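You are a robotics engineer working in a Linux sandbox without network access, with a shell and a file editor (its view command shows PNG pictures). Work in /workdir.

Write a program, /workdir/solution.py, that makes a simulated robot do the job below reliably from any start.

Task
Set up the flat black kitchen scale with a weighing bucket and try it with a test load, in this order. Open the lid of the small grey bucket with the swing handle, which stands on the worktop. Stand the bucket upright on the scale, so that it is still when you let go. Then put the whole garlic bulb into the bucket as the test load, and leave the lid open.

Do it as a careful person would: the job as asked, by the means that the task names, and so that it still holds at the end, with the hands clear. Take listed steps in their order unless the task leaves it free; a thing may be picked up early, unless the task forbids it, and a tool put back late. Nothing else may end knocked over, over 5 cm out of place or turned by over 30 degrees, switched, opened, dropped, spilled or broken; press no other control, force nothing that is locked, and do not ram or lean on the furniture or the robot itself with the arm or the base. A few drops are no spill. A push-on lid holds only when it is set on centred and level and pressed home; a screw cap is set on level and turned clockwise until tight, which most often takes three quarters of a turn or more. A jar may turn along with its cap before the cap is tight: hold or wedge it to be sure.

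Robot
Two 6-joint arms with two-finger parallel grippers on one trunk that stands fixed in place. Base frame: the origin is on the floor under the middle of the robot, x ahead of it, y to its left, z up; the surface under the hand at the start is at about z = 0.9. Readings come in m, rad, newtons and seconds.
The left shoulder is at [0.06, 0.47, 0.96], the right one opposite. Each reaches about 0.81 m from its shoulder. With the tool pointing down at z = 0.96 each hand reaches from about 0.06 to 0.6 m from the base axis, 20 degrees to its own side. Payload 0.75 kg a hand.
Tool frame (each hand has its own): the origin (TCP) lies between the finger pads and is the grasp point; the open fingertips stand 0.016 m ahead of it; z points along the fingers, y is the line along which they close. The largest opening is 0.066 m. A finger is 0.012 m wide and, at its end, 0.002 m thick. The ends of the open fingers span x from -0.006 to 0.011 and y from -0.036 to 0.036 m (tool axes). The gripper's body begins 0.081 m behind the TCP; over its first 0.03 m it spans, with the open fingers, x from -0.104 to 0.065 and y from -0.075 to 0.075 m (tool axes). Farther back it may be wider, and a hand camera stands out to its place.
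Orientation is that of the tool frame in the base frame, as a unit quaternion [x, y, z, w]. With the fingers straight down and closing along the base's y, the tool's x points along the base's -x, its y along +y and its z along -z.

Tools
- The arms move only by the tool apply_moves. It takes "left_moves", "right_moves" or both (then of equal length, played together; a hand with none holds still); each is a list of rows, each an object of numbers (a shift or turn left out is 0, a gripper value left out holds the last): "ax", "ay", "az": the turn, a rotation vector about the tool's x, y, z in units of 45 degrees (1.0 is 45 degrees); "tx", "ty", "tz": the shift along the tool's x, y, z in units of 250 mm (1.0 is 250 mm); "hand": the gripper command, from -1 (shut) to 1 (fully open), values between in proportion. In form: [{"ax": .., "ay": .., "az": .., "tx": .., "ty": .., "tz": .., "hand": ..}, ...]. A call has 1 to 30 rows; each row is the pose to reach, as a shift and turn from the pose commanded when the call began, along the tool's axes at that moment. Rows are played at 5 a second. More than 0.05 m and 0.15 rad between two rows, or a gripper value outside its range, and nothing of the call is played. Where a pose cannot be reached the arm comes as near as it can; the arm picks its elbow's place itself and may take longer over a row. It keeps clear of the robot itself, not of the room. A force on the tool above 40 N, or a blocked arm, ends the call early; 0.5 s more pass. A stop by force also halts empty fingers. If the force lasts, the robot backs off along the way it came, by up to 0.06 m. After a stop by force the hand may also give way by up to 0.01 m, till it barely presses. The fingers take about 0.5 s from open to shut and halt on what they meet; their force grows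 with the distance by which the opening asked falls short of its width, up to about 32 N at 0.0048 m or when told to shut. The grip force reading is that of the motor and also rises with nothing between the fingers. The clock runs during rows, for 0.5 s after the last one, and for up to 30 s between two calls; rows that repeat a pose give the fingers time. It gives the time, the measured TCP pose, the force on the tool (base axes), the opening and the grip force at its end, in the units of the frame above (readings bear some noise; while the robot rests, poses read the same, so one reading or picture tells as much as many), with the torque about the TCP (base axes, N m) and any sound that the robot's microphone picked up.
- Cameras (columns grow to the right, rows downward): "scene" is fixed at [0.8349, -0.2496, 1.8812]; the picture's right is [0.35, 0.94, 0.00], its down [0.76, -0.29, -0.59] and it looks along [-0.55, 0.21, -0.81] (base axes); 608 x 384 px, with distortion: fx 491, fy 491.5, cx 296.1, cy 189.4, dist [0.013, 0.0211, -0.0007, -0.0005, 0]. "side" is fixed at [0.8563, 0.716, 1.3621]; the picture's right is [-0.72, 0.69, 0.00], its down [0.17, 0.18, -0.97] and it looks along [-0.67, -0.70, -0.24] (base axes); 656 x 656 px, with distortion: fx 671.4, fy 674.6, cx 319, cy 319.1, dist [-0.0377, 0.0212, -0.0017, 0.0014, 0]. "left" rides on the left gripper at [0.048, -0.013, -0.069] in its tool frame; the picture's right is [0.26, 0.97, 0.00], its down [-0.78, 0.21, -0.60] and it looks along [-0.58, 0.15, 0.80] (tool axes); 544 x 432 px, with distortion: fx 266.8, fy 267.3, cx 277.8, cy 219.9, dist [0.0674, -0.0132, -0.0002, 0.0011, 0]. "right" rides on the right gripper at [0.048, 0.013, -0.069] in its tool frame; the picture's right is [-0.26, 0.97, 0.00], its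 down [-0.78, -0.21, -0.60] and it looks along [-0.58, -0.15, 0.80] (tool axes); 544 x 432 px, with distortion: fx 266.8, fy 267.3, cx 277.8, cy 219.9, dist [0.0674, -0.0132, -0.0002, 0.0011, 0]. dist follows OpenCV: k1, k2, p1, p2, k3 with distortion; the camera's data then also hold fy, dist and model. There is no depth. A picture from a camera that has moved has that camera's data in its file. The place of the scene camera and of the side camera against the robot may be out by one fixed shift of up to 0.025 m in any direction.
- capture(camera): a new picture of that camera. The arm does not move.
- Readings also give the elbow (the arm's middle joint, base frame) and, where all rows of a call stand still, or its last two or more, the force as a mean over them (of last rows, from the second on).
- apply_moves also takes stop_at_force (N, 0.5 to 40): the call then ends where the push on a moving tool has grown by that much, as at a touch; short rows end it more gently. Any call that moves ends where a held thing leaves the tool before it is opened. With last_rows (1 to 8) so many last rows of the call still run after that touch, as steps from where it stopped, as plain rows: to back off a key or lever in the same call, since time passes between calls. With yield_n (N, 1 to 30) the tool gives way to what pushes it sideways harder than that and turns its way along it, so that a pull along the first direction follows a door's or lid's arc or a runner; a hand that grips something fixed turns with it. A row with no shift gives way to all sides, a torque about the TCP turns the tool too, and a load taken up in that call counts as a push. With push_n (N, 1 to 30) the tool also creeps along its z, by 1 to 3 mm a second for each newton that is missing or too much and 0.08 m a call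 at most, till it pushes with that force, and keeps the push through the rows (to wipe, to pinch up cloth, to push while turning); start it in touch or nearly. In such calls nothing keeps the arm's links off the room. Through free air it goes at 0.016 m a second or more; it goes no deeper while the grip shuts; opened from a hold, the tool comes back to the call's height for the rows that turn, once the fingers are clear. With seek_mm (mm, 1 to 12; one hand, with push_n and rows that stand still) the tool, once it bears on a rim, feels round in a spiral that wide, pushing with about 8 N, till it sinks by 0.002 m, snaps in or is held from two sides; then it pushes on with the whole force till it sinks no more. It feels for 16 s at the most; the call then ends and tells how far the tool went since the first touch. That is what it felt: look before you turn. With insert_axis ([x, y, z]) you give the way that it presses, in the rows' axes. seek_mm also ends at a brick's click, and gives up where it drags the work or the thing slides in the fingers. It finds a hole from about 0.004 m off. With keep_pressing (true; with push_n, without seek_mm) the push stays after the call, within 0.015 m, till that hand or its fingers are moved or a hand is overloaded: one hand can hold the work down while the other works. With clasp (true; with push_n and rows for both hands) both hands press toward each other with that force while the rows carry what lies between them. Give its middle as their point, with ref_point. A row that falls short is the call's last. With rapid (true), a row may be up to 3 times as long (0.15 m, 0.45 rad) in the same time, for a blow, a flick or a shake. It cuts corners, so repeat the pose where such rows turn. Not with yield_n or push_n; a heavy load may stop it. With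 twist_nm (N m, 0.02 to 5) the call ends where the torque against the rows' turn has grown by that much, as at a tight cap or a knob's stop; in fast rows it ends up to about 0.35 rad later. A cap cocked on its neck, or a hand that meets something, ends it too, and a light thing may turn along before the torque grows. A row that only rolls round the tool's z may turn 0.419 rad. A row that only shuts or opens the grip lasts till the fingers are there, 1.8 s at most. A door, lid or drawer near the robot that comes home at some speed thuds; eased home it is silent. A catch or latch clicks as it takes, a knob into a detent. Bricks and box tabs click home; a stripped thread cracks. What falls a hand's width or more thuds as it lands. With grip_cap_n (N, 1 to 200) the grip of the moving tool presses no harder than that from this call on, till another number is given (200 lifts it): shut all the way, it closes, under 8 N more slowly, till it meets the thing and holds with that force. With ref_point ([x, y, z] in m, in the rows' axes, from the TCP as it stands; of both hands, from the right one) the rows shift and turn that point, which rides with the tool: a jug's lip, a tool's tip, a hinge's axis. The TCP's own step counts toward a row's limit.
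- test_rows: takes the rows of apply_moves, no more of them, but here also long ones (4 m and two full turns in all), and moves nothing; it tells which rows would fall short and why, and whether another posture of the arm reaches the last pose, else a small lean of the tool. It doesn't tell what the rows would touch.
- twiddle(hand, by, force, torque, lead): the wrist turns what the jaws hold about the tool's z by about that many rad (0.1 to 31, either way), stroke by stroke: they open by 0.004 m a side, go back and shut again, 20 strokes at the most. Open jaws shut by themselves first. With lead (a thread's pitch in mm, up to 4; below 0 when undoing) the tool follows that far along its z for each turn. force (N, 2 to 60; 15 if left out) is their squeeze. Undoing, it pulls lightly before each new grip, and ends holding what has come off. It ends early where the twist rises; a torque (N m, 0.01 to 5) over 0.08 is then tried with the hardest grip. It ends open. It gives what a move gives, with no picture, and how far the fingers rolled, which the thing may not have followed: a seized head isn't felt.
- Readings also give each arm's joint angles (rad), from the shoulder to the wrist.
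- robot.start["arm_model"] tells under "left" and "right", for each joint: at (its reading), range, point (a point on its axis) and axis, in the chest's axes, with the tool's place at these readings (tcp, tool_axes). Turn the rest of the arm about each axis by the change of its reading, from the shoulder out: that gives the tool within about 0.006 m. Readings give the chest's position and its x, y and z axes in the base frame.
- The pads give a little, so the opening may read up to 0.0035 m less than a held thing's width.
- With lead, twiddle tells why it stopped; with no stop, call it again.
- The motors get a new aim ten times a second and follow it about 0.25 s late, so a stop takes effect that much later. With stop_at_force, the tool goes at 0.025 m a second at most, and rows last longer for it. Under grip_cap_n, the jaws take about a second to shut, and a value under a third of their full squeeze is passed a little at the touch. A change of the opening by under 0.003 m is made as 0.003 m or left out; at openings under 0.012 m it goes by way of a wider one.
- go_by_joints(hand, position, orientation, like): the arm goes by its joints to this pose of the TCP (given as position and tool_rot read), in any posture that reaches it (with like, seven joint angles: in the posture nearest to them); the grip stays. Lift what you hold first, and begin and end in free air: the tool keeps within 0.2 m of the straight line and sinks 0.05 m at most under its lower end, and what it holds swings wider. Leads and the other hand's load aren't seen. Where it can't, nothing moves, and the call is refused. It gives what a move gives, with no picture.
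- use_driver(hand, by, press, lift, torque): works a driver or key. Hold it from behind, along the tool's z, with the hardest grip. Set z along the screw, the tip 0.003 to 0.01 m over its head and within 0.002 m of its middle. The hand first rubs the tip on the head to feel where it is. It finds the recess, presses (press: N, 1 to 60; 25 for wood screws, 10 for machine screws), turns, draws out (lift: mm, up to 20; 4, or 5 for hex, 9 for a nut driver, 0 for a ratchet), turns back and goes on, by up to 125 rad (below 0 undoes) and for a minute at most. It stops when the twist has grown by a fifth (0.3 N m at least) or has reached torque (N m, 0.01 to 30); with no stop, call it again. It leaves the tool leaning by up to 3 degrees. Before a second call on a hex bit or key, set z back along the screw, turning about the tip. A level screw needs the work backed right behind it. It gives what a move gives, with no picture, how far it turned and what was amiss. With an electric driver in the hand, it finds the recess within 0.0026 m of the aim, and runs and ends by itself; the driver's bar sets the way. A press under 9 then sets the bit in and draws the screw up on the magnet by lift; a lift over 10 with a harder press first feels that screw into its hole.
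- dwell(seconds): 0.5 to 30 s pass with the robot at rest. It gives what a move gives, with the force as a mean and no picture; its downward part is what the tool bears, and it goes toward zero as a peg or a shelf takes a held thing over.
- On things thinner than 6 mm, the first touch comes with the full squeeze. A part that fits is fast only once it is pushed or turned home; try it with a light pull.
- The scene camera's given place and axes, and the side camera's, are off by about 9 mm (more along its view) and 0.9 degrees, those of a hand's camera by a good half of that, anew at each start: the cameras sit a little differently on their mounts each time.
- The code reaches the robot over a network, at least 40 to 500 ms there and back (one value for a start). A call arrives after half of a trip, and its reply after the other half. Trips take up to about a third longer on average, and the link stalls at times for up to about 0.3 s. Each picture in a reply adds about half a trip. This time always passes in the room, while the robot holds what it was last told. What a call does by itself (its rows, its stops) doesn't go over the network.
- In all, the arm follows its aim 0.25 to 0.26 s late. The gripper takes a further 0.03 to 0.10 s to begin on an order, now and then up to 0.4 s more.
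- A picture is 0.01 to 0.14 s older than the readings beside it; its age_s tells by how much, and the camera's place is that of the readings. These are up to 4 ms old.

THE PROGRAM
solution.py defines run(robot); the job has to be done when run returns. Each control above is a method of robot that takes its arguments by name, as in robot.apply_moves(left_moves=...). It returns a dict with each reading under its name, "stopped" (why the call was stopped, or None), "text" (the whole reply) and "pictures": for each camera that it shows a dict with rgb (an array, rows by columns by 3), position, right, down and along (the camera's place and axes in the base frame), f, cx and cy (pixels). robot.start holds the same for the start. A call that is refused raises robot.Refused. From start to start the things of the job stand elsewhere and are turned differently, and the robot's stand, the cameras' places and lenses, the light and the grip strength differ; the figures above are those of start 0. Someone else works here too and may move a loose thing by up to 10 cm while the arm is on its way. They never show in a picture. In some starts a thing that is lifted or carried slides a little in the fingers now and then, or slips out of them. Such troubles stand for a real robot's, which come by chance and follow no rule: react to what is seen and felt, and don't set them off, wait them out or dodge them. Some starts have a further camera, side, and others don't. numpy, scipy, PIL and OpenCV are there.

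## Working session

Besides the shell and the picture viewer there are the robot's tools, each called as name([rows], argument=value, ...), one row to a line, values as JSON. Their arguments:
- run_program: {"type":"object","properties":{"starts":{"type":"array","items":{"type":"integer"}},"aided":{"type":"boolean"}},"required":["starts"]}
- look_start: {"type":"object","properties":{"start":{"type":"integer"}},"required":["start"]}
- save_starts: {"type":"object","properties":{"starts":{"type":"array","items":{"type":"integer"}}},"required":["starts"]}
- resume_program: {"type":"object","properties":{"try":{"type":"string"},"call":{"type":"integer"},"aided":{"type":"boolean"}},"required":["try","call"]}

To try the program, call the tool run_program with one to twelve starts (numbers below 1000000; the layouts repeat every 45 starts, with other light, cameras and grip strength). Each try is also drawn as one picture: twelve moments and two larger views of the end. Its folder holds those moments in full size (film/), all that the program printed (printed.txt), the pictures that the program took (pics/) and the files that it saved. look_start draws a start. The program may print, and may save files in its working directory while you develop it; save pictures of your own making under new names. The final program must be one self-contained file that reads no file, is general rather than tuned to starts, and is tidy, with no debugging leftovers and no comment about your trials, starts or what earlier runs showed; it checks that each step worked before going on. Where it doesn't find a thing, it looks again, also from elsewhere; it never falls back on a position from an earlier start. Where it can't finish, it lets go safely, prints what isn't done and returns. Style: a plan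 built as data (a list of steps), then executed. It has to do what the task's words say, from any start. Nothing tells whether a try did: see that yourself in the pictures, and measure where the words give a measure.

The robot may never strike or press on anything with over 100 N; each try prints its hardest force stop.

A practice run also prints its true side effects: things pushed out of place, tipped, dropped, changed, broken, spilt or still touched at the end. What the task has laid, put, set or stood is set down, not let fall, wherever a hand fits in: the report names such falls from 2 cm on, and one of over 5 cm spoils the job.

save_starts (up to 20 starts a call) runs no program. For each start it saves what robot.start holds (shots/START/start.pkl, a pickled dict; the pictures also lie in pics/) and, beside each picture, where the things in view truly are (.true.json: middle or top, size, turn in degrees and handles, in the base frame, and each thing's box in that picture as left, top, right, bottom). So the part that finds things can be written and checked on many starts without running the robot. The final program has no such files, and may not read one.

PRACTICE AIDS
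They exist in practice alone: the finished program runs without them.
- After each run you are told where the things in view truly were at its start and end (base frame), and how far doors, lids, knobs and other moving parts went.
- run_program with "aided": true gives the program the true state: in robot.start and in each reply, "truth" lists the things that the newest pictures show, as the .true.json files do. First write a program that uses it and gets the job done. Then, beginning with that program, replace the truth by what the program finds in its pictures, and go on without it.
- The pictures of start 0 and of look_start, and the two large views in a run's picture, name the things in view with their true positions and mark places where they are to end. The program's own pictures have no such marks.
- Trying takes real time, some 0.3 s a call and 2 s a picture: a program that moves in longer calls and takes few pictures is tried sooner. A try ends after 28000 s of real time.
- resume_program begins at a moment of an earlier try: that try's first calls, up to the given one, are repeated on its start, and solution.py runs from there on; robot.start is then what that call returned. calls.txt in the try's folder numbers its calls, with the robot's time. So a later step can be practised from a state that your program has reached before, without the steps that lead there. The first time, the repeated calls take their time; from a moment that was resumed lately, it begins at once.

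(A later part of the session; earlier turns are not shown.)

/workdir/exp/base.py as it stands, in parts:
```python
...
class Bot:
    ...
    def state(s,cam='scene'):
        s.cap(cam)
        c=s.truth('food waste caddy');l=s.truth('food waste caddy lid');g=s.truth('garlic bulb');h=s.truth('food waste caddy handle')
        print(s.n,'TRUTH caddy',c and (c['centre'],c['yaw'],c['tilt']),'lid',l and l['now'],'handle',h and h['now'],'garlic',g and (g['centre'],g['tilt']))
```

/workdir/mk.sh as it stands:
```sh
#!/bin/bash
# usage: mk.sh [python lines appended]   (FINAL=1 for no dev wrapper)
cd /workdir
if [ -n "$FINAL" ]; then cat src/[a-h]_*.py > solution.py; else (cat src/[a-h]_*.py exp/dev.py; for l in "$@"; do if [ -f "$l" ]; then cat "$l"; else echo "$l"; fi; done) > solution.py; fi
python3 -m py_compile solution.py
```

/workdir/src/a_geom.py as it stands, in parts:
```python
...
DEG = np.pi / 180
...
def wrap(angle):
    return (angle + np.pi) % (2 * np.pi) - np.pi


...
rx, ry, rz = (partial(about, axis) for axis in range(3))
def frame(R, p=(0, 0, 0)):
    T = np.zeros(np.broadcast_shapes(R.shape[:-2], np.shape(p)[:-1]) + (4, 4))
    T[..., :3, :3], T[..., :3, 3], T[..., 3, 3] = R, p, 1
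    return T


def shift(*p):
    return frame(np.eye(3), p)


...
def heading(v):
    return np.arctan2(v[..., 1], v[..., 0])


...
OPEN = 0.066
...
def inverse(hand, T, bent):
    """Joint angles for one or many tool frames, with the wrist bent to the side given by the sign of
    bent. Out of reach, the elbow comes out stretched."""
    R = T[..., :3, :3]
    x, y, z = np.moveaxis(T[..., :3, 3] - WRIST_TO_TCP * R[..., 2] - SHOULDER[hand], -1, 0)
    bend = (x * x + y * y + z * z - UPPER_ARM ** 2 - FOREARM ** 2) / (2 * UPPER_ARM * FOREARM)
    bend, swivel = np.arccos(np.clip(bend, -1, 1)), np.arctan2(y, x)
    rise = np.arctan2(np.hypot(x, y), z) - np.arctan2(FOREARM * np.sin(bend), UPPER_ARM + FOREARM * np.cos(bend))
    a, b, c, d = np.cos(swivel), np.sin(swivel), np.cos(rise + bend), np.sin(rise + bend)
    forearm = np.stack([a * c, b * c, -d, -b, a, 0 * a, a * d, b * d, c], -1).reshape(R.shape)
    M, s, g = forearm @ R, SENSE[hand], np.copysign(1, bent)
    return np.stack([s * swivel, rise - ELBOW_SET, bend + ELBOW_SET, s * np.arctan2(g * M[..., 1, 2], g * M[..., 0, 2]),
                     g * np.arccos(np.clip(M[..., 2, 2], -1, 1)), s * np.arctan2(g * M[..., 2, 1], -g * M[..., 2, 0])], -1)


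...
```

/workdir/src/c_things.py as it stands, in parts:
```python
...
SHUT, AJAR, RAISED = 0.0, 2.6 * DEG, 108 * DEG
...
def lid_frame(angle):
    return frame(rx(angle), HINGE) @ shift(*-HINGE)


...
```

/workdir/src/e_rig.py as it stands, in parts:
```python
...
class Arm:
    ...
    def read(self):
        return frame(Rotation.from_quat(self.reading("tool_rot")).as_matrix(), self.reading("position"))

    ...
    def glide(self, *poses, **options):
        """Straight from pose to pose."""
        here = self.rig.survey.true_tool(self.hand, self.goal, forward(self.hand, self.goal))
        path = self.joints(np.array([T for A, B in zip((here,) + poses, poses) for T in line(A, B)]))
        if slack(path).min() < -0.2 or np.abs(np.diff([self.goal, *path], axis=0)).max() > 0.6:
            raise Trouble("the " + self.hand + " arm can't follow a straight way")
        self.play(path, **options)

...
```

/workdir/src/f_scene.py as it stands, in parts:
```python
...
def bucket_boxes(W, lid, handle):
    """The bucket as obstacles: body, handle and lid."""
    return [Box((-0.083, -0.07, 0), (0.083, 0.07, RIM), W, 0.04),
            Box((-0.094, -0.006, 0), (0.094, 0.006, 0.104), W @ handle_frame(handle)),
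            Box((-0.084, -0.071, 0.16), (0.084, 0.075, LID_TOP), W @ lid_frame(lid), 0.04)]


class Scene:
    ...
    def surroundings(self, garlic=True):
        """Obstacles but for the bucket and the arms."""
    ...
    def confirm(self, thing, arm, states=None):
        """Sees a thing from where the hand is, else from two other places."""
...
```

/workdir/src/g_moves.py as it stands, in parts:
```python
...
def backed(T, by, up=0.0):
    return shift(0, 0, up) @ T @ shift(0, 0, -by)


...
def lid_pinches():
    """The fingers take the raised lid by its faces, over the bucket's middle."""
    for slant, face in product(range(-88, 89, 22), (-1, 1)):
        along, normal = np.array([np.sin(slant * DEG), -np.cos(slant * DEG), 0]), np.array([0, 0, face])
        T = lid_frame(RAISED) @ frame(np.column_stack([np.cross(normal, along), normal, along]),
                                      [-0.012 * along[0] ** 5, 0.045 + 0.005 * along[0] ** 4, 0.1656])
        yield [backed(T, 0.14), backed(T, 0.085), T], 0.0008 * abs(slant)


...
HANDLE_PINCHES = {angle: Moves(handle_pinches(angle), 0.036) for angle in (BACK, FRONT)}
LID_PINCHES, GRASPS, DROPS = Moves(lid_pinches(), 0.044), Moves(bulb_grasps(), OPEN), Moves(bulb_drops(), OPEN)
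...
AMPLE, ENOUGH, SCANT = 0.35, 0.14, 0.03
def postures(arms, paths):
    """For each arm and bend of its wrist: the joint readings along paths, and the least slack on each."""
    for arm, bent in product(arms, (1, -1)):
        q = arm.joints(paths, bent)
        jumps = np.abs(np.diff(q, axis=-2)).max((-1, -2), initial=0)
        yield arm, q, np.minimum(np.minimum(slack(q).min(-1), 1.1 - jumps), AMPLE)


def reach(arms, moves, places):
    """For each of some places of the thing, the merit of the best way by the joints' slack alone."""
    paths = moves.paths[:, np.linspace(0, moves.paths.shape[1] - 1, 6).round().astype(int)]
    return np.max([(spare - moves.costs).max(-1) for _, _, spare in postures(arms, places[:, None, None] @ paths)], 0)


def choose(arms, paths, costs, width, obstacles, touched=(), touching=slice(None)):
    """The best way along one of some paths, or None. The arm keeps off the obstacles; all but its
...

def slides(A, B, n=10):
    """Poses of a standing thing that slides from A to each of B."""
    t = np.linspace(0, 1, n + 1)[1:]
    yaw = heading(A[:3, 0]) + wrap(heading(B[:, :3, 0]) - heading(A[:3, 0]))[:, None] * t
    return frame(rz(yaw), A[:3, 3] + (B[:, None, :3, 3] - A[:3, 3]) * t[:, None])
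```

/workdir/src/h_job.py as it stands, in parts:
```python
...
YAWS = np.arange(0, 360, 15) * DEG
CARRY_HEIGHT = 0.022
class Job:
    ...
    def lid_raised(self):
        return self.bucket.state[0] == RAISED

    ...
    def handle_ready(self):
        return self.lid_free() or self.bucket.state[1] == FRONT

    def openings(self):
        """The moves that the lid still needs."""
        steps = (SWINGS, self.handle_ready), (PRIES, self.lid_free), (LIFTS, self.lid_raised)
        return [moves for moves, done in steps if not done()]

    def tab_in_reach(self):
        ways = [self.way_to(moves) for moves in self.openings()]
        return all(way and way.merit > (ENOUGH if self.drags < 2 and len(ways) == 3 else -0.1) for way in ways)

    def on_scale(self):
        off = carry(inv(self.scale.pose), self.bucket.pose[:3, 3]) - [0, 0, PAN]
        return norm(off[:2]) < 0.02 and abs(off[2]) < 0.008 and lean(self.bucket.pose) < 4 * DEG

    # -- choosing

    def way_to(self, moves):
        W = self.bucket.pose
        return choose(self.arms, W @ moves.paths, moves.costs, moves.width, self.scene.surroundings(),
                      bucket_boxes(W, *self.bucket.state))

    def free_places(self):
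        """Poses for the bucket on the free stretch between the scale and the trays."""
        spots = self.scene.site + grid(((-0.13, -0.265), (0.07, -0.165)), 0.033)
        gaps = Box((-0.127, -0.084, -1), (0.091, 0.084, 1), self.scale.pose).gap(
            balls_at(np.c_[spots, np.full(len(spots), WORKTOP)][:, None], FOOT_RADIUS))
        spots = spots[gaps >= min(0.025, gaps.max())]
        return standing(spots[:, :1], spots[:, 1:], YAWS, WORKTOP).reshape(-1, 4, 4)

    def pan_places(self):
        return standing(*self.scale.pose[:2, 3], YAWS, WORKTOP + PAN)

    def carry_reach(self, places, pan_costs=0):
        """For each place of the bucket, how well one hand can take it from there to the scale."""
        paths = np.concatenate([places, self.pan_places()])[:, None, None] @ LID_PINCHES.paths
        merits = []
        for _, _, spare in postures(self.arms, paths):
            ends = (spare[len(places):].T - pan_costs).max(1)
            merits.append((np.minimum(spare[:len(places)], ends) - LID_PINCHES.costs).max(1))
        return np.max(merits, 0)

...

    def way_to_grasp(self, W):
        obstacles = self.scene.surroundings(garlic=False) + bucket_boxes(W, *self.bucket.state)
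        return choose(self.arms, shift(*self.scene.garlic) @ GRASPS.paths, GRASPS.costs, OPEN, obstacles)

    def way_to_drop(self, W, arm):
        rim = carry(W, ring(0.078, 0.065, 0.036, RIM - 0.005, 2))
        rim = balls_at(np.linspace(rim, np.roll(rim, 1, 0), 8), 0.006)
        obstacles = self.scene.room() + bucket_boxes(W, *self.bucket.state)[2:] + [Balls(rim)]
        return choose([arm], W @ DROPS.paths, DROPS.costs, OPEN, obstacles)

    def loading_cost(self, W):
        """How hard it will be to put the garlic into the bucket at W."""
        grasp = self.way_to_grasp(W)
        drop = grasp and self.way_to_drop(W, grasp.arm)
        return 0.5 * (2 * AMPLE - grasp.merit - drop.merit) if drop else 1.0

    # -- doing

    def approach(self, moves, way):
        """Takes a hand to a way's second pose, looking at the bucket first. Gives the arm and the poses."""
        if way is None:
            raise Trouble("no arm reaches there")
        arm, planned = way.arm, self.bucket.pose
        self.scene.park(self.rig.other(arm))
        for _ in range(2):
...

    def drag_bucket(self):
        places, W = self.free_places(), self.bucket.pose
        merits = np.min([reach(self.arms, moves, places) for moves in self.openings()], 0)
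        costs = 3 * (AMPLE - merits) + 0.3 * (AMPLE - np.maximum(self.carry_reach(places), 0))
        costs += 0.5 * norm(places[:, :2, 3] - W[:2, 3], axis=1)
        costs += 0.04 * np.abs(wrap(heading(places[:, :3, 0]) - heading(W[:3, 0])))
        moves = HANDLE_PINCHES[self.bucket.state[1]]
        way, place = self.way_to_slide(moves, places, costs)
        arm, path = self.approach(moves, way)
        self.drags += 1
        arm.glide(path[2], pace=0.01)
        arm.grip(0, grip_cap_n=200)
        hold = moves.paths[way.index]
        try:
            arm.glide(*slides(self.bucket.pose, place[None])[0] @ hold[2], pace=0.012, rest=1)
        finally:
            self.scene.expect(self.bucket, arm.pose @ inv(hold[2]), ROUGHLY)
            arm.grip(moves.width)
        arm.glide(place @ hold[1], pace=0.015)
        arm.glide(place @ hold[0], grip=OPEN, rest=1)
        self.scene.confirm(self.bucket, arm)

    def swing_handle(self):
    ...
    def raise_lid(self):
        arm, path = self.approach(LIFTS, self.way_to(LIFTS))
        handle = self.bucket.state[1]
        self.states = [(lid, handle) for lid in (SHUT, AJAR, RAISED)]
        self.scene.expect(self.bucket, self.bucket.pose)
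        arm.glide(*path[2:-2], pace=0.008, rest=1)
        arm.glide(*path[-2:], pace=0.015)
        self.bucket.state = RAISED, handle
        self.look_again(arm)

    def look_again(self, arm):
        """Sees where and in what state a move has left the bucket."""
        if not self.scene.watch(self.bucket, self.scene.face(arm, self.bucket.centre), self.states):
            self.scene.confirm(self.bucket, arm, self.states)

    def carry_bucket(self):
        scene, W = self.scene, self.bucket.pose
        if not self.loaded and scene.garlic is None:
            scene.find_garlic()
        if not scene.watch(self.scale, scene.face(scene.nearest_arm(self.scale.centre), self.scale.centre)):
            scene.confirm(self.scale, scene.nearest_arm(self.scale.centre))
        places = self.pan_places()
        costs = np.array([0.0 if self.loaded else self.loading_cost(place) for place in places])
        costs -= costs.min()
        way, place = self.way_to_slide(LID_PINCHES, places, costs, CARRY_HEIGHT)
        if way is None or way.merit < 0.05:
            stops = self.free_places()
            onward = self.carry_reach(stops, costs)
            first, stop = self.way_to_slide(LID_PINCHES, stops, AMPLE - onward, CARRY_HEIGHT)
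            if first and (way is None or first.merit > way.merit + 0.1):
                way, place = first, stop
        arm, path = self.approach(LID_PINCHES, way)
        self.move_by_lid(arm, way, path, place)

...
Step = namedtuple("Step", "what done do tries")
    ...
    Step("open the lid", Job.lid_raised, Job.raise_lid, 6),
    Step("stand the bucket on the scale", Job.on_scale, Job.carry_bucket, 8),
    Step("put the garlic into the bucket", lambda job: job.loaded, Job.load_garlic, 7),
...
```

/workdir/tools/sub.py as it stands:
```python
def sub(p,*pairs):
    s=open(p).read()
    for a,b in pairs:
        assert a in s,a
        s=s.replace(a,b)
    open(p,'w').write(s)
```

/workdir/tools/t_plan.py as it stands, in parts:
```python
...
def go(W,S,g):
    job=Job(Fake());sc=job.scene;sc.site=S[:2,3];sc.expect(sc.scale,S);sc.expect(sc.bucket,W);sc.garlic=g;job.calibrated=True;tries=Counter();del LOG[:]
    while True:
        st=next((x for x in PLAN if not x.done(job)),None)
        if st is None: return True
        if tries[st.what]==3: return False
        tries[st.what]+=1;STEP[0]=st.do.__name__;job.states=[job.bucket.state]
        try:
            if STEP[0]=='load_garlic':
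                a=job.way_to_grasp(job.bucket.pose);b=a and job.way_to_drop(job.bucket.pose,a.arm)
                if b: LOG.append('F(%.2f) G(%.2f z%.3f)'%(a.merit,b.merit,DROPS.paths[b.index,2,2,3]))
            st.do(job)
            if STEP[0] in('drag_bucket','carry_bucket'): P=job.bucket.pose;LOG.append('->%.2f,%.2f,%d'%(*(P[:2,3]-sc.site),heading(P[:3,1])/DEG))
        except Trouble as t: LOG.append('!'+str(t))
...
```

View /workdir/runs/019_start6/film.png

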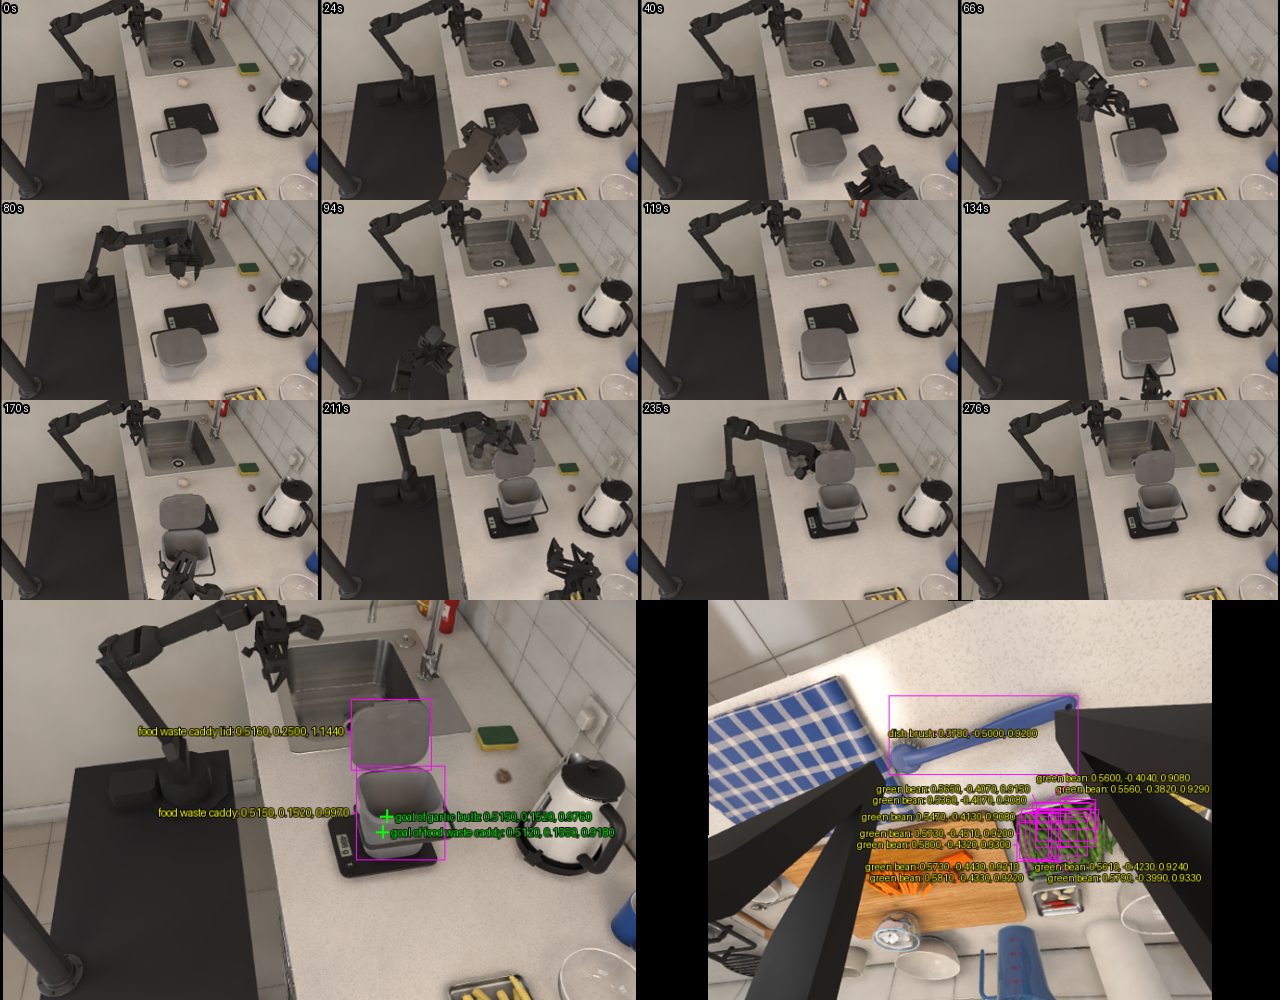

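```bash
cd /workdir; head -30 runs/019_start6/printed.txt; ls runs/019_start6 runs/019_start6/pics | head -120 | tr '\n' ' '
```

```text
find the bucket and the scale
   #2 clock 0
   #8 watch bucket right OK 0.74/234/2 0.74/234/2 moved 14.2
   #10 watch bucket right OK 0.76/220/3 0.76/220/3 moved 13.3
   #12 watch bucket right OK 0.49/196/1 0.52/191/8 moved 2.1
   #14 watch bucket right OK 0.68/188/2 0.68/188/1 moved 1.5
   #14 watch bucket right OK 0.76/218/1 0.77/218/0 moved 0.7
   #14 watch bucket right OK 0.49/193/1 0.50/193/1 moved 0.9
   #14 watch bucket right OK 0.68/188/1 0.69/188/1 moved 1.2
   #17 watch bucket left OK 0.76/314/5 0.76/313/2 moved 7.9
   #19 watch bucket left OK 0.74/322/0 0.74/322/0 moved 0.6
   #21 watch bucket left OK 0.76/321/1 0.76/321/0 moved 0.3
   #23 watch bucket left OK 0.66/278/1 0.66/278/0 moved 0.4
   #23 watch bucket left OK 0.76/314/1 0.76/314/1 moved 0.7
   #23 watch bucket left OK 0.74/322/1 0.74/323/1 moved 0.4
   #23 watch bucket left OK 0.76/320/1 0.76/321/0 moved 0.5
   #23 watch bucket left OK 0.66/278/1 0.66/278/0 moved 0.7
   #27 watch scale left OK 0.96/137/0 0.96/137/0 moved 0.2
   #28 watch bucket scene OK 0.67/139/1 0.67/140/1 moved 0.4
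   #28 watch scale scene OK 0.95/50/1 0.97/50/0 moved 0.6
   #29 watch bucket side OK 0.81/185/1 0.81/187/0 moved 0.8
   #29 watch scale side OK 0.79/98/1 0.79/99/1 moved 0.4
   #29 est 0.382 -0.058 0.900 tab -89 lid 0 handle 94 | TRUE 0.385 -0.058 0.900 tab -89 tilt 0 lid -0.0 handle -94.0 cpu 45 pics 19
swing the handle under the tab
   #29 clock 79
   way right+ merit 0.17 spare 0.35 #100
   #32 watch bucket right OK 0.60/250/1 0.61/250/0 moved 1.1
   #42 watch bucket right OK 0.43/270/3 0.61/274/3 0.61/274/1 moved 24.0
   #42 est 0.398 -0.056 0.900 tab -95 lid 0 handle -94 | TRUE 0.401 -0.057 0.900 tab -95 tilt 0 lid -0.0 handle 94.0 cpu 2 pics 21
spring the lid's catch
runs/019_start6: calls.txt ck002.pkl ck029.pkl ck042.pkl ck061.pkl ck073.pkl ck105.pkl ck124.pkl film film.png pics printed.txt solution.py  runs/019_start6/pics: 000_left.json 000_left.png 000_right.json 000_right.png 000_scene.json 000_scene.png 000_side.json 000_side.png 001_left.json 001_left.png 002_right.json 002_right.png 003_scene.json 003_scene.png 004_side.json 004_side.png 005_scene.json 005_scene.png 006_side.json 006_side.png 009_right.json 009_right.png 012_right.json 012_right.png 014_right.json 014_right.png 017_right.json 017_right.png 021_left.json 021_left.png 024_left.json 024_left.png 026_left.json 026_left.png 029_left.json 029_left.png 030_scene.json 030_scene.png 031_side.json 031_side.png 034_left.json 034_left.png 035_scene.json 035_scene.png 036_side.json 036_side.png 040_right.json 040_right.png 053_right.json 053_right.png 057_right.json 057_right.png 075_right.json 075_right.png 079_right.json 079_right.png 089_right.json 089_right.png 090_scene.json 090_scene.png 091_side.json 091_side.png 094_left.json 094_left.png 096_left.json 096_left.png 100_left.json 100_left.png 106_right.json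 106_right.png 114_right.json 114_right.png 118_right.json 118_right.png 125_right.json 125_right.png 128_left.json 128_left.png 132_left.json 132_left.png 148_left.json 148_left.png 
```

```bash
cd /workdir; ./mk.sh "TRACE=True;STOP_AFTER='drag_bucket'"; (OMP_NUM_THREADS=1 python3 tools/t_plan.py 0 3 & OMP_NUM_THREADS=1 python3 tools/t_plan.py 3 6; wait) | cut -c1-250
```

```text
3 FAIL tab-119 Ar+(0.30/0.35 #88) Br+(0.33/0.35 #8) Cr+(0.32/0.35 #11) Dl+(0.00/0.25 #2) ->-0.11,-0.18,-75 !no arm reaches there !no arm reaches there 2s
0 FAIL tab95 Er+(0.09/0.35 #37) ->-0.08,-0.18,149 Ar+(0.28/0.35 #12) Bl+(0.28/0.35 #6) Cr+(0.20/0.35 #20) Dr+(0.16/0.35 #15) ->-0.08,-0.25,120 Dr-(0.19/0.35 #13) ~ ->-0.08,-0.25,135 Dr+(0.19/0.35 #13) ~ ->-0.05,-0.25,135 5s
4 FAIL tab84 Er-(0.06/0.35 #9) ~ ->0.02,-0.25,149 Ar-(0.32/0.35 #16) ~ Br+(0.33/0.35 #8) Cr+(0.34/0.35 #10) Dr-(0.14/0.35 #15) ~ ->-0.11,-0.25,120 Dr-(0.22/0.35 #13) ->-0.08,-0.25,134 Dr+(0.19/0.35 #13) ~ ->-0.05,-0.25,135 5s
1 FAIL tab90 Er+(-0.27/0.35 #8) ->-0.11,-0.18,75 Er+(-0.19/0.35 #8) ->-0.11,-0.18,75 Al+(0.32/0.35 #17) Bl+(0.29/0.35 #10) Cl-(0.13/0.30 #21) ~ ~ Dr+(-0.39/0.35 #15) ->-0.11,-0.25,89 Dr+(-0.33/0.35 #13) ->-0.11,-0.25,90 Dr+(-0.33/0.35 #13) ->-0.11,-0
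5 FAIL tab75 Er-(0.05/0.35 #8) ~ ->0.02,-0.25,149 Ar-(0.32/0.35 #16) ~ Br+(0.33/0.35 #8) Cr+(0.32/0.35 #12) !no arm reaches there !no arm reaches there !no arm reaches there 4s
2 FAIL tab-108 Ar+(0.32/0.35 #79) Br+(0.33/0.35 #9) Cr+(0.35/0.35 #11) !no arm reaches there !no arm reaches there !no arm reaches there 2s
```

run_program(starts=[4], aided=true)

```text
start 4: the program ran to its end; ended at 154 s after 58 calls; force stops 0; side effects: none; picture: runs/020_start4/film.png
truly, at the start (base frame, m): food waste caddy lid middle [0.602, -0.179, 1.065], turned to -0.0 degrees (shut 0.0, open 108.0); food waste caddy middle [0.602, -0.18, 0.979], turned 174.0 degrees; kitchen scale pan top [0.512, 0.055, 0.918], turned -90.0 degrees; garlic bulb middle [0.316, 0.274, 0.926], turned 38.0 degrees; dish brush middle [0.378, -0.6, 0.92], turned -90.0 degrees; green bean middle [0.556, -0.482, 0.929], turned 22.0 degrees; green bean middle [0.536, -0.507, 0.908], turned 88.0 degrees; green bean middle [0.547, -0.513, 0.908], turned -92.0 degrees; green bean middle [0.561, -0.523, 0.924], turned -152.0 degrees; green bean middle [0.579, -0.499, 0.933], turned 24.0 degrees; baby corn middle [0.57, -0.378, 0.925], turned 19.0 degrees; green bean middle [0.565, -0.507, 0.915], turned 126.0 degrees; green bean middle [0.56, -0.504, 0.908], turned 97.0 degrees; baby corn middle [0.541, -0.361, 0.911], turned -85.0 degrees; green bean middle [0.573, -0.543, 0.921], turned 16.0 degrees; green bean middle [0.58, -0.532, 0.93], turned -139.0 degrees
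truly, at the end (base frame, m): food waste caddy lid middle [0.48, -0.156, 1.065], turned to -0.0 degrees (shut 0.0, open 108.0); food waste caddy middle [0.481, -0.156, 0.979], turned -114.0 degrees; kitchen scale pan top [0.512, 0.055, 0.918], turned -90.0 degrees; garlic bulb middle [0.316, 0.274, 0.926], turned 38.0 degrees; baby corn middle [0.57, -0.378, 0.925], turned 19.0 degrees; baby corn middle [0.554, -0.358, 0.917], turned -84.0 degrees; baby corn middle [0.578, -0.394, 0.922], turned 12.0 degrees; baby corn middle [0.541, -0.361, 0.911], turned -85.0 degrees; baby corn middle [0.587, -0.36, 0.915], turned 115.0 degrees; baby corn middle [0.567, -0.344, 0.91], turned -62.0 degrees; baby corn middle [0.594, -0.347, 0.911], turned -64.0 degrees; food waste caddy handle middle [0.549, -0.187, 1.025], turned to -94.0 degrees (shut -94.0, open 94.0); baby corn middle [0.611, -0.407, 0.91], turned -2.0 degrees; short steel tray middle [0.595, -0.355, 0.91], turned -90.0 degrees; baby corn middle [0.619, -0.358, 0.912], turned -88.0 degrees; green bean middle [0.593, -0.428, 0.903], turned 6.0 degrees
truly, parts that move: food waste caddy lid turns from 0 (shut) to 108 (open) degrees: -0 at the start, -0 to -0 on the way, -0 at the end; food waste caddy handle turns from -94 (shut) to 94 (open) degrees: -94 at the start, -94 to -86.8 on the way, -94 at the end; kitchen scale tare button slides from 0 (shut) to 2 (open) mm: -0 at the start, -0 to -0 on the way, -0 at the end
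4/0 moved 0.5
   #33 r rows 3 [ 0.496 -0.354  1.103] F [0. 0. 5.] w 0.0360 g 0
   #34 r rows 5 [ 0.538 -0.317  1.044] F [-13.  -2.   1.] w 0.0360 g 0
   #35 r rows 1 [ 0.539 -0.315  1.041] F [-13.   0.   0.] w 0.0360 g 0
   #36 r rows 4 [ 0.564 -0.29   1.03 ] F [-13.  -4.   1.] w 0.0360 g 0
   #37 r rows 3 [ 0.564 -0.289  1.03 ] F [-10.  -3.   1.] w 0.0127 g 33
   #38 r rows 30 [ 0.555 -0.269  1.032] F [-19.  -0.  -2.] w 0.0115 g 33
   #39 r rows 11 [ 0.545 -0.244  1.032] F [-25.  -2.  -3.] w 0.0115 g 32
   #40 r rows 3 [ 0.544 -0.243  1.033] F [-22.  -2.  -1.] w 0.0355 g 0
   #41 r rows 4 [ 0.556 -0.277  1.047] F [-27.   1.  -3.] w 0.0355 g 0
   #41 est 0.466 -0.168 0.900 tab 150 lid 0 handle 94 | TRUE 0.532 -0.132 0.900 tab 111 tilt 0 lid -0.0 handle -94.0 cpu 3 pics 20
  the right arm can't follow a straight way
swing the handle under the tab
   #41 clock 121
   way right+ merit 0.31 spare 0.35 #16
   #42 r rows 15 [ 0.447 -0.364  1.081] F [10. -3.  2.] w 0.0655 g 0
   #43 watch bucket right OK 0.73/208/25 0.73/208/25 moved 125.6
   #43 est 0.530 -0.138 0.900 tab 110 lid 0 handle 94 | TRUE 0.532 -0.132 0.900 tab 111 tilt 0 lid -0.0 handle -94.0 cpu 1 pics 21
  the bucket has been moved
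turn the lid's tab toward a hand
   #43 clock 125
   way right+ merit 0.13 spare 0.35 #13
   #44 r rows 16 [ 0.42  -0.321  1.103] F [13. -3.  1.] w 0.0655 g 0
   #45 watch bucket right OK 0.66/233/1 0.67/233/0 moved 1.6
   #46 r rows 3 [ 0.42  -0.32   1.103] F [12. -0.  0.] w 0.0355 g 0
   #47 r rows 5 [ 0.454 -0.277  1.046] F [-11.  -5.   0.] w 0.0355 g 0
   #48 r rows 1 [ 0.456 -0.274  1.045] F [-10.  -4.   0.] w 0.0355 g 0
   #49 r rows 1 [ 0.454 -0.274  1.043] F [-12.   1.   0.] w 0.0355 g 0
   #50 r rows 1 [ 0.456 -0.276  1.045] F [-4.  2.  3.] w 0.0355 g 0
   #51 r rows 5 [ 0.479 -0.247  1.03 ] F [-11.  -5.   0.] w 0.0355 g 0
   #52 r rows 3 [ 0.482 -0.247  1.034] F [-6. -3.  2.] w 0.0113 g 33
   #53 r rows 30 [ 0.525 -0.281  1.039] F [-15.   3.   2.] w 0.0108 g 33
   #54 r rows 1 [ 0.525 -0.281  1.038] F [-16.   3.   3.] w 0.0108 g 33
   #55 r rows 3 [ 0.526 -0.284  1.034] F [-14.   1.   0.] w 0.0358 g 0
   #56 r rows 4 [ 0.528 -0.322  1.045] F [-4.  2. -5.] w 0.0358 g 0
   #57 r rows 4 [ 0.53  -0.379  1.104] F [-5.  2. -6.] w 0.0658 g 0
   #58 watch bucket right OK 0.66/206/1 0.66/206/1 moved 24.4
   #58 est 0.480 -0.161 0.900 tab 155 lid 0 handle 94 | TRUE 0.481 -0.156 0.900 tab 155 tilt 0 lid -0.0 handle -94.0 cpu 4 pics 23
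END calls 58 pics 23 clock 154 cpu 57
```

```bash
cd /workdir; grep -v "rows" runs/020_start4/printed.txt | head -40
```

```text
find the bucket and the scale
   #2 clock 0
   #8 watch bucket right OK 0.68/302/2 0.68/302/2 moved 13.8
   #10 watch bucket right OK 0.68/323/1 0.68/323/0 moved 2.6
   #12 watch bucket right OK 0.70/240/0 0.70/239/0 moved 0.9
   #14 watch bucket right OK 0.61/311/1 0.61/311/0 moved 0.8
   #14 watch bucket right OK 0.68/323/1 0.68/323/0 moved 0.6
   #14 watch bucket right OK 0.69/240/0 0.70/239/0 moved 0.5
   #14 watch bucket right OK 0.61/311/1 0.61/311/0 moved 0.4
   #17 watch bucket left OK 0.62/230/2 0.62/230/2 moved 2.4
   #19 watch bucket left OK 0.66/233/4 0.66/235/3 moved 2.3
   #21 watch bucket left OK 0.66/243/0 0.66/243/0 moved 0.7
   #23 watch bucket left OK 0.64/215/1 0.64/215/0 moved 0.7
   #23 watch bucket left OK 0.62/229/1 0.62/229/1 moved 0.6
   #23 watch bucket left OK 0.66/233/0 0.66/233/0 moved 0.7
   #23 watch bucket left OK 0.66/243/0 0.66/242/0 moved 0.7
   #23 watch bucket left OK 0.64/215/1 0.64/215/0 moved 0.7
   #27 watch scale left OK 0.94/149/0 0.94/149/0 moved 0.3
   #28 watch bucket scene OK 0.78/179/1 0.78/179/0 moved 0.4
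   #28 watch scale scene OK 0.96/75/0 0.96/75/0 moved 0.6
   #29 watch bucket side OK 0.72/142/1 0.72/144/0 moved 0.3
   #29 watch scale side OK 0.79/127/3 0.51/130/1 moved 0.3
   #29 est 0.602 -0.185 0.900 tab 83 lid 0 handle 94 | TRUE 0.602 -0.180 0.900 tab 84 tilt 0 lid -0.0 handle -94.0 cpu 48 pics 19
turn the lid's tab toward a hand
   #29 clock 86
   way right+ merit 0.04 spare 0.35 #37
   #32 watch bucket right OK 0.74/223/1 0.74/224/0 moved 0.5
   #41 est 0.466 -0.168 0.900 tab 150 lid 0 handle 94 | TRUE 0.532 -0.132 0.900 tab 111 tilt 0 lid -0.0 handle -94.0 cpu 3 pics 20
  the right arm can't follow a straight way
swing the handle under the tab
   #41 clock 121
   way right+ merit 0.31 spare 0.35 #16
   #43 watch bucket right OK 0.73/208/25 0.73/208/25 moved 125.6
   #43 est 0.530 -0.138 0.900 tab 110 lid 0 handle 94 | TRUE 0.532 -0.132 0.900 tab 111 tilt 0 lid -0.0 handle -94.0 cpu 1 pics 21
  the bucket has been moved
turn the lid's tab toward a hand
   #43 clock 125
   way right+ merit 0.13 spare 0.35 #13
   #45 watch bucket right OK 0.66/233/1 0.67/233/0 moved 1.6
   #58 watch bucket right OK 0.66/206/1 0.66/206/1 moved 24.4
```

View /workdir/runs/020_start4/film.png

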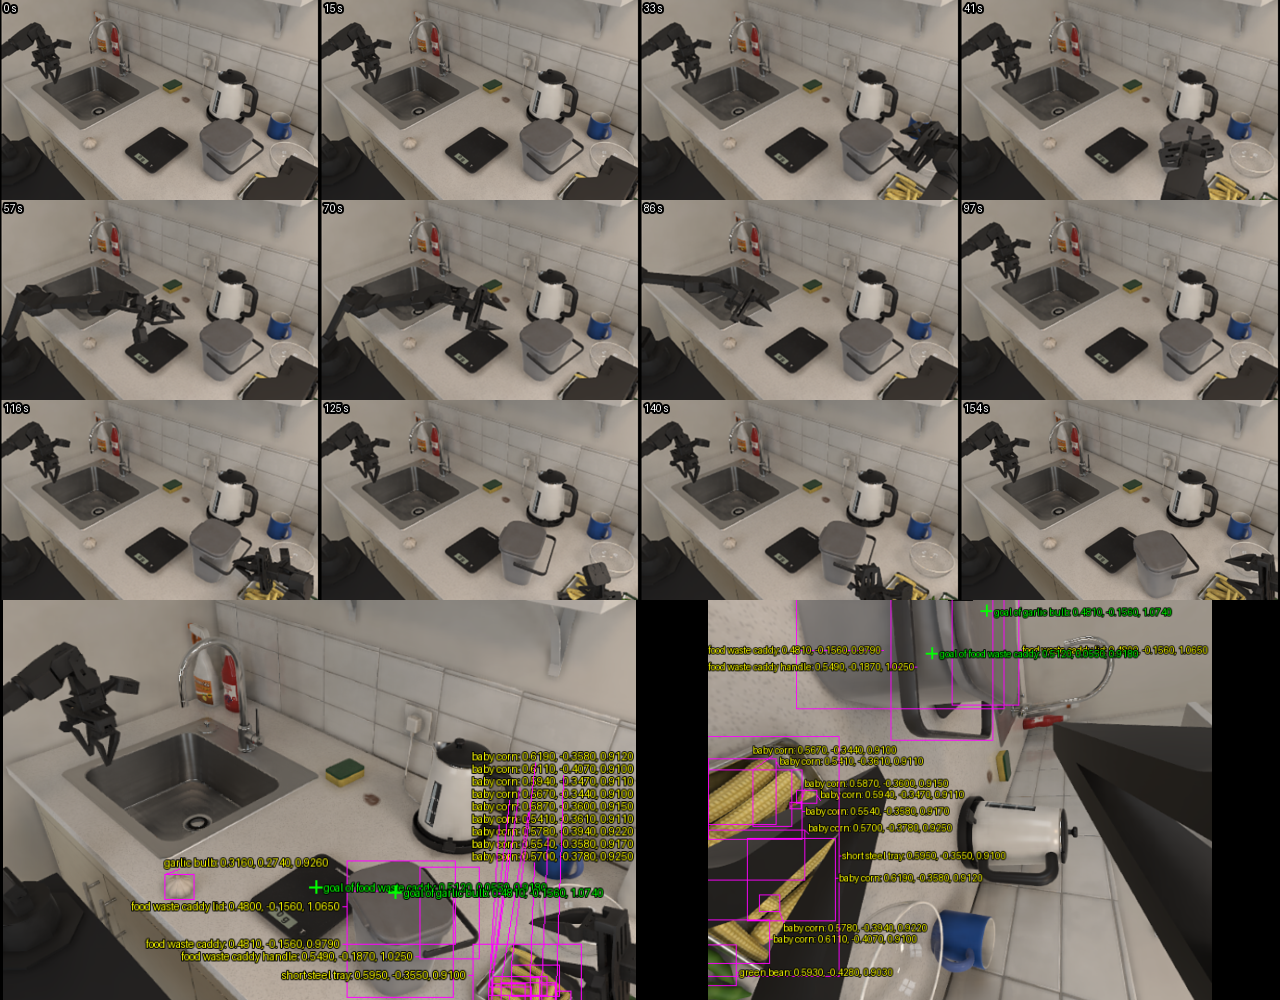

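```bash
cd /workdir; cat > /tmp/ed.py <<'E'
exec(open('tools/sub.py').read())
sub('src/a_geom.py',("""    bent. Out of reach, the elbow comes out stretched.\"\"\"""","""    bent. Out of reach, the elbow comes out overstretched.\"\"\""""),
("""    bend, swivel = np.arccos(np.clip(bend, -1, 1)), np.arctan2(y, x)
""","""    bend, swivel = np.arccos(np.clip(bend, -1, 1)) - np.maximum(bend - 1, 0), np.arctan2(y, x)
"""))
sub('src/g_moves.py',("""    \"\"\"The fingers take the raised lid by its faces, over the bucket's middle.\"\"\"
    for slant, face in product(range(-88, 89, 22), (-1, 1)):
        along, normal = np.array([np.sin(slant * DEG), -np.cos(slant * DEG), 0]), np.array([0, 0, face])
        T = lid_frame(RAISED) @ frame(np.column_stack([np.cross(normal, along), normal, along]),
                                      [-0.012 * along[0] ** 5, 0.045 + 0.005 * along[0] ** 4, 0.1656])
        yield [backed(T, 0.14), backed(T, 0.085), T], 0.0008 * abs(slant)
""","""    \"\"\"The fingers take the raised lid by its faces, over the bucket's middle, with the camera above it.\"\"\"
    for slant, face in product((-22, 0, 22, 44, 60, 75, 88), (-1, 1)):
        along, normal = np.array([face * np.sin(slant * DEG), -np.cos(slant * DEG), 0]), np.array([0, 0, face])
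        T = lid_frame(RAISED) @ frame(np.column_stack([np.cross(normal, along), normal, along]),
                                      [-0.013 * along[0] ** 5, 0.045 + 0.005 * along[0] ** 4, 0.1656])
        yield [backed(T, 0.12 + 0.03 * abs(along[0])), backed(T, 0.06 + 0.04 * abs(along[0])), T], 0.0008 * abs(slant)
"""),
("""def slides(A, B, n=10):
    \"\"\"Poses of a standing thing that slides from A to each of B.\"\"\"
    t = np.linspace(0, 1, n + 1)[1:]
    yaw = heading(A[:3, 0]) + wrap(heading(B[:, :3, 0]) - heading(A[:3, 0]))[:, None] * t
    return frame(rz(yaw), A[:3, 3] + (B[:, None, :3, 3] - A[:3, 3]) * t[:, None])
""","""def turns(A, B):
    return wrap(heading(B[:, :3, 0]) - heading(A[:3, 0]))


def slides(A, B, n=10):
    \"\"\"Poses of a standing thing that slides from A to each of B.\"\"\"
    t = np.linspace(0, 1, n + 1)[1:]
    yaw = heading(A[:3, 0]) + turns(A, B)[:, None] * t
    return frame(rz(yaw), A[:3, 3] + (B[:, None, :3, 3] - A[:3, 3]) * t[:, None])


def drag_costs(A, B, holds):
    \"\"\"For each place B and each hold: the length of the drag, and how far the friction under the
    bucket would twist its handle in the fingers.\"\"\"
    (dx, dy, _), spin = (B[:, :3, 3] - A[:3, 3]).T[..., None, None], 0.05 * turns(A, B)[:, None, None]
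    x, y, _ = np.moveaxis(slides(A, B)[..., :3, :3] @ holds[:, :3, 3].T, 2, 0)
    length = np.hypot(np.hypot(dx, dy), spin)
    return (0.5 * length + 40 * np.maximum(np.abs(0.05 * spin - x * dy + y * dx) - 0.06 * length, 0)).mean(1)
"""))
s=open('src/h_job.py').read()
a=s.index("    def tab_in_reach");b=s.index("    def on_scale")
s=s[:a]+'''    def tab_in_reach(self):
        ways = [self.way_to(moves) for moves in self.openings()]
        return all(way and way.merit > (0.0 if self.drags > 1 or self.handle_ready() else ENOUGH) for way in ways)

    def lid_in_reach(self):
        way = self.on_scale() or self.way_to_carry()[0]
        return way is True or bool(way) and way.merit > (-0.2 if self.drags > 1 else 0.05)

'''+s[b:]
a=s.index("    def carry_reach");b=s.index("    def way_to_grasp")
s=s[:a]+'''    def pan_costs(self):
        \"\"\"For each way that the bucket may be turned on the scale, how hard it is to put the garlic in.\"\"\"
        costs = np.zeros(len(YAWS))
        for i, place in enumerate([] if self.loaded or self.scene.garlic is None else self.pan_places()):
            grasp = self.way_to_grasp(place)
            drop = grasp and self.way_to_drop(place, grasp.arm)
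            costs[i] = -0.5 * (grasp.merit + drop.merit) if drop else 1.0
        return costs - costs.min()

    def carry_reach(self, places):
        \"\"\"For each place of the bucket, how well one hand can take it from there to the scale.\"\"\"
        paths = np.concatenate([places, self.pan_places()])[:, None, None] @ LID_PINCHES.paths
        merits, costs = [], self.pan_costs()[:, None]
        for _, q, spare in postures(self.arms, paths):
            starts, ends = slice(len(places)), slice(len(places), None)
            far = np.abs(q[starts, None, :, -1] - q[ends, :, -1]).max(-1) > 2
            merits.append((np.minimum(spare[starts, None], spare[ends]) - far - costs - LID_PINCHES.costs).max((1, 2)))
        return np.max(merits, 0)

    def way_to_slide(self, moves, places, costs, lift=0.0):
        \"\"\"The best way to take the bucket by one of some holds to one of some places, and that place.\"\"\"
        W, hold = self.bucket.pose, moves.paths[:, -1]
        start = np.broadcast_to(W @ moves.paths, (len(places), *moves.paths.shape))
        paths = np.concatenate([start, (shift(0, 0, lift) @ slides(W, places))[:, None] @ hold[:, None],
                                places[:, None, None] @ moves.paths[:, 1:2]], 2)
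        way = choose(self.arms, paths.reshape(-1, *paths.shape[2:]), (costs + moves.costs).ravel(), moves.width,
                     self.scene.surroundings(), bucket_boxes(W, *self.bucket.state)[:2 if lift else 3], slice(3))
        if way is None:
            return None, None
        return way._replace(index=way.index % len(hold)), places[way.index // len(hold)]

    def way_to_carry(self):
        return self.way_to_slide(LID_PINCHES, self.pan_places(), self.pan_costs()[:, None], CARRY_HEIGHT)

'''+s[b:]
a=s.index("    def loading_cost");b=s.index("    # -- doing")
s=s[:a]+s[b:]
a=s.index("    def drag_bucket");b=s.index("        arm, path = self.approach(moves, way)")
s=s[:a]+'''    def drag_bucket(self):
        places, moves = self.free_places(), HANDLE_PINCHES[self.bucket.state[1]]
        merits = self.carry_reach(places)
        if not self.lid_raised():
            opening = np.min([reach(self.arms, moves, places) for moves in self.openings()], 0)
            merits = opening + 0.15 * np.maximum(merits, 0)
        costs = 3 * (AMPLE - merits)[:, None] + drag_costs(self.bucket.pose, places, moves.paths[:, -1])
        way, place = self.way_to_slide(moves, places, costs)
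'''+s[b:]
s=s.replace("""        arm.glide(place @ hold[1], pace=0.015)
        arm.glide(place @ hold[0], grip=OPEN, rest=1)
        self.scene.confirm(self.bucket, arm)
""","""        arm.glide(place @ hold[1], pace=0.015)
        self.look_again(arm)
""")
a=s.index("    def carry_bucket");b=s.index("        arm, path = self.approach(LID_PINCHES, way)")
s=s[:a]+'''    def carry_bucket(self):
        way, place = self.way_to_carry()
'''+s[b:]
s=s.replace("""        self.bucket.state = RAISED, handle
""","""        self.bucket.state, self.drags = (RAISED, handle), 0
""")
s=s.replace("""    Step("stand the bucket on the scale",""","""    Step("turn the lid toward a hand that reaches the scale", Job.lid_in_reach, Job.drag_bucket, 6),
    Step("stand the bucket on the scale",""")
open('src/h_job.py','w').write(s)
E
python3 /tmp/ed.py; sed -i 's/if tries\[st.what\]==3/if tries[st.what]==4/' tools/t_plan.py
cat > tools/plan.sh <<'E'
#!/bin/bash
cd /workdir; A=$1; B=$2; M=$(( (A+B)/2 ))
OMP_NUM_THREADS=1 python3 tools/t_plan.py $A $M $3 > /tmp/p1.txt 2>&1 & OMP_NUM_THREADS=1 python3 tools/t_plan.py $M $B $((${3:-0}+100)) > /tmp/p2.txt 2>&1; wait
cat /tmp/p1.txt /tmp/p2.txt | sed -E 's/\/[-0-9.]+//g; s/0\././g; s/ ~//g; s/([ABC][lr][-+]\([-.0-9]+) #[0-9]+/\1/g' | cut -c1-260
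E
chmod +x tools/plan.sh; time tools/plan.sh 0 35
```

```text
Traceback (most recent call last):
  File "/workdir/tools/t_plan.py", line 51, in <module>
    t=time.time();ok=go(W,S,g);print(s,'OK' if ok else 'FAIL','tab%d'%(heading(W[:3,1])/DEG),*LOG,'%ds'%(time.time()-t),flush=True)
                    ~^^^^^^^
  File "/workdir/tools/t_plan.py", line 32, in go
    st=next((x for x in PLAN if not x.done(job)),None)
  File "/workdir/tools/t_plan.py", line 32, in <genexpr>
    st=next((x for x in PLAN if not x.done(job)),None)
                                   ~~~~~^^^^^
  File "/workdir/src/h_job.py", line 43, in lid_in_reach
    return way is True or bool(way) and way.merit > (-.2 if self.drags > 1 else .05)
                                        ^^^^^^^^^
AttributeError: 'numpy.bool' object has no attribute 'merit'
Traceback (most recent call last):
  File "/workdir/tools/t_plan.py", line 51, in <module>
    t=time.time();ok=go(W,S,g);print(s,'OK' if ok else 'FAIL','tab%d'%(heading(W[:3,1])/DEG),*LOG,'%ds'%(time.time()-t),flush=True)
                    ~^^^^^^^
  File "/workdir/tools/t_plan.py", line 32, in go
    st=next((x for x in PLAN if not x.done(job)),None)
  File "/workdir/tools/t_plan.py", line 32, in <genexpr>
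    st=next((x for x in PLAN if not x.done(job)),None)
                                   ~~~~~^^^^^
  File "/workdir/src/h_job.py", line 43, in lid_in_reach
    return way is True or bool(way) and way.merit > (-.2 if self.drags > 1 else .05)
                                        ^^^^^^^^^
AttributeError: 'numpy.bool' object has no attribute 'merit'
real	0m5.929s
user	0m10.389s
sys	0m0.746s
```

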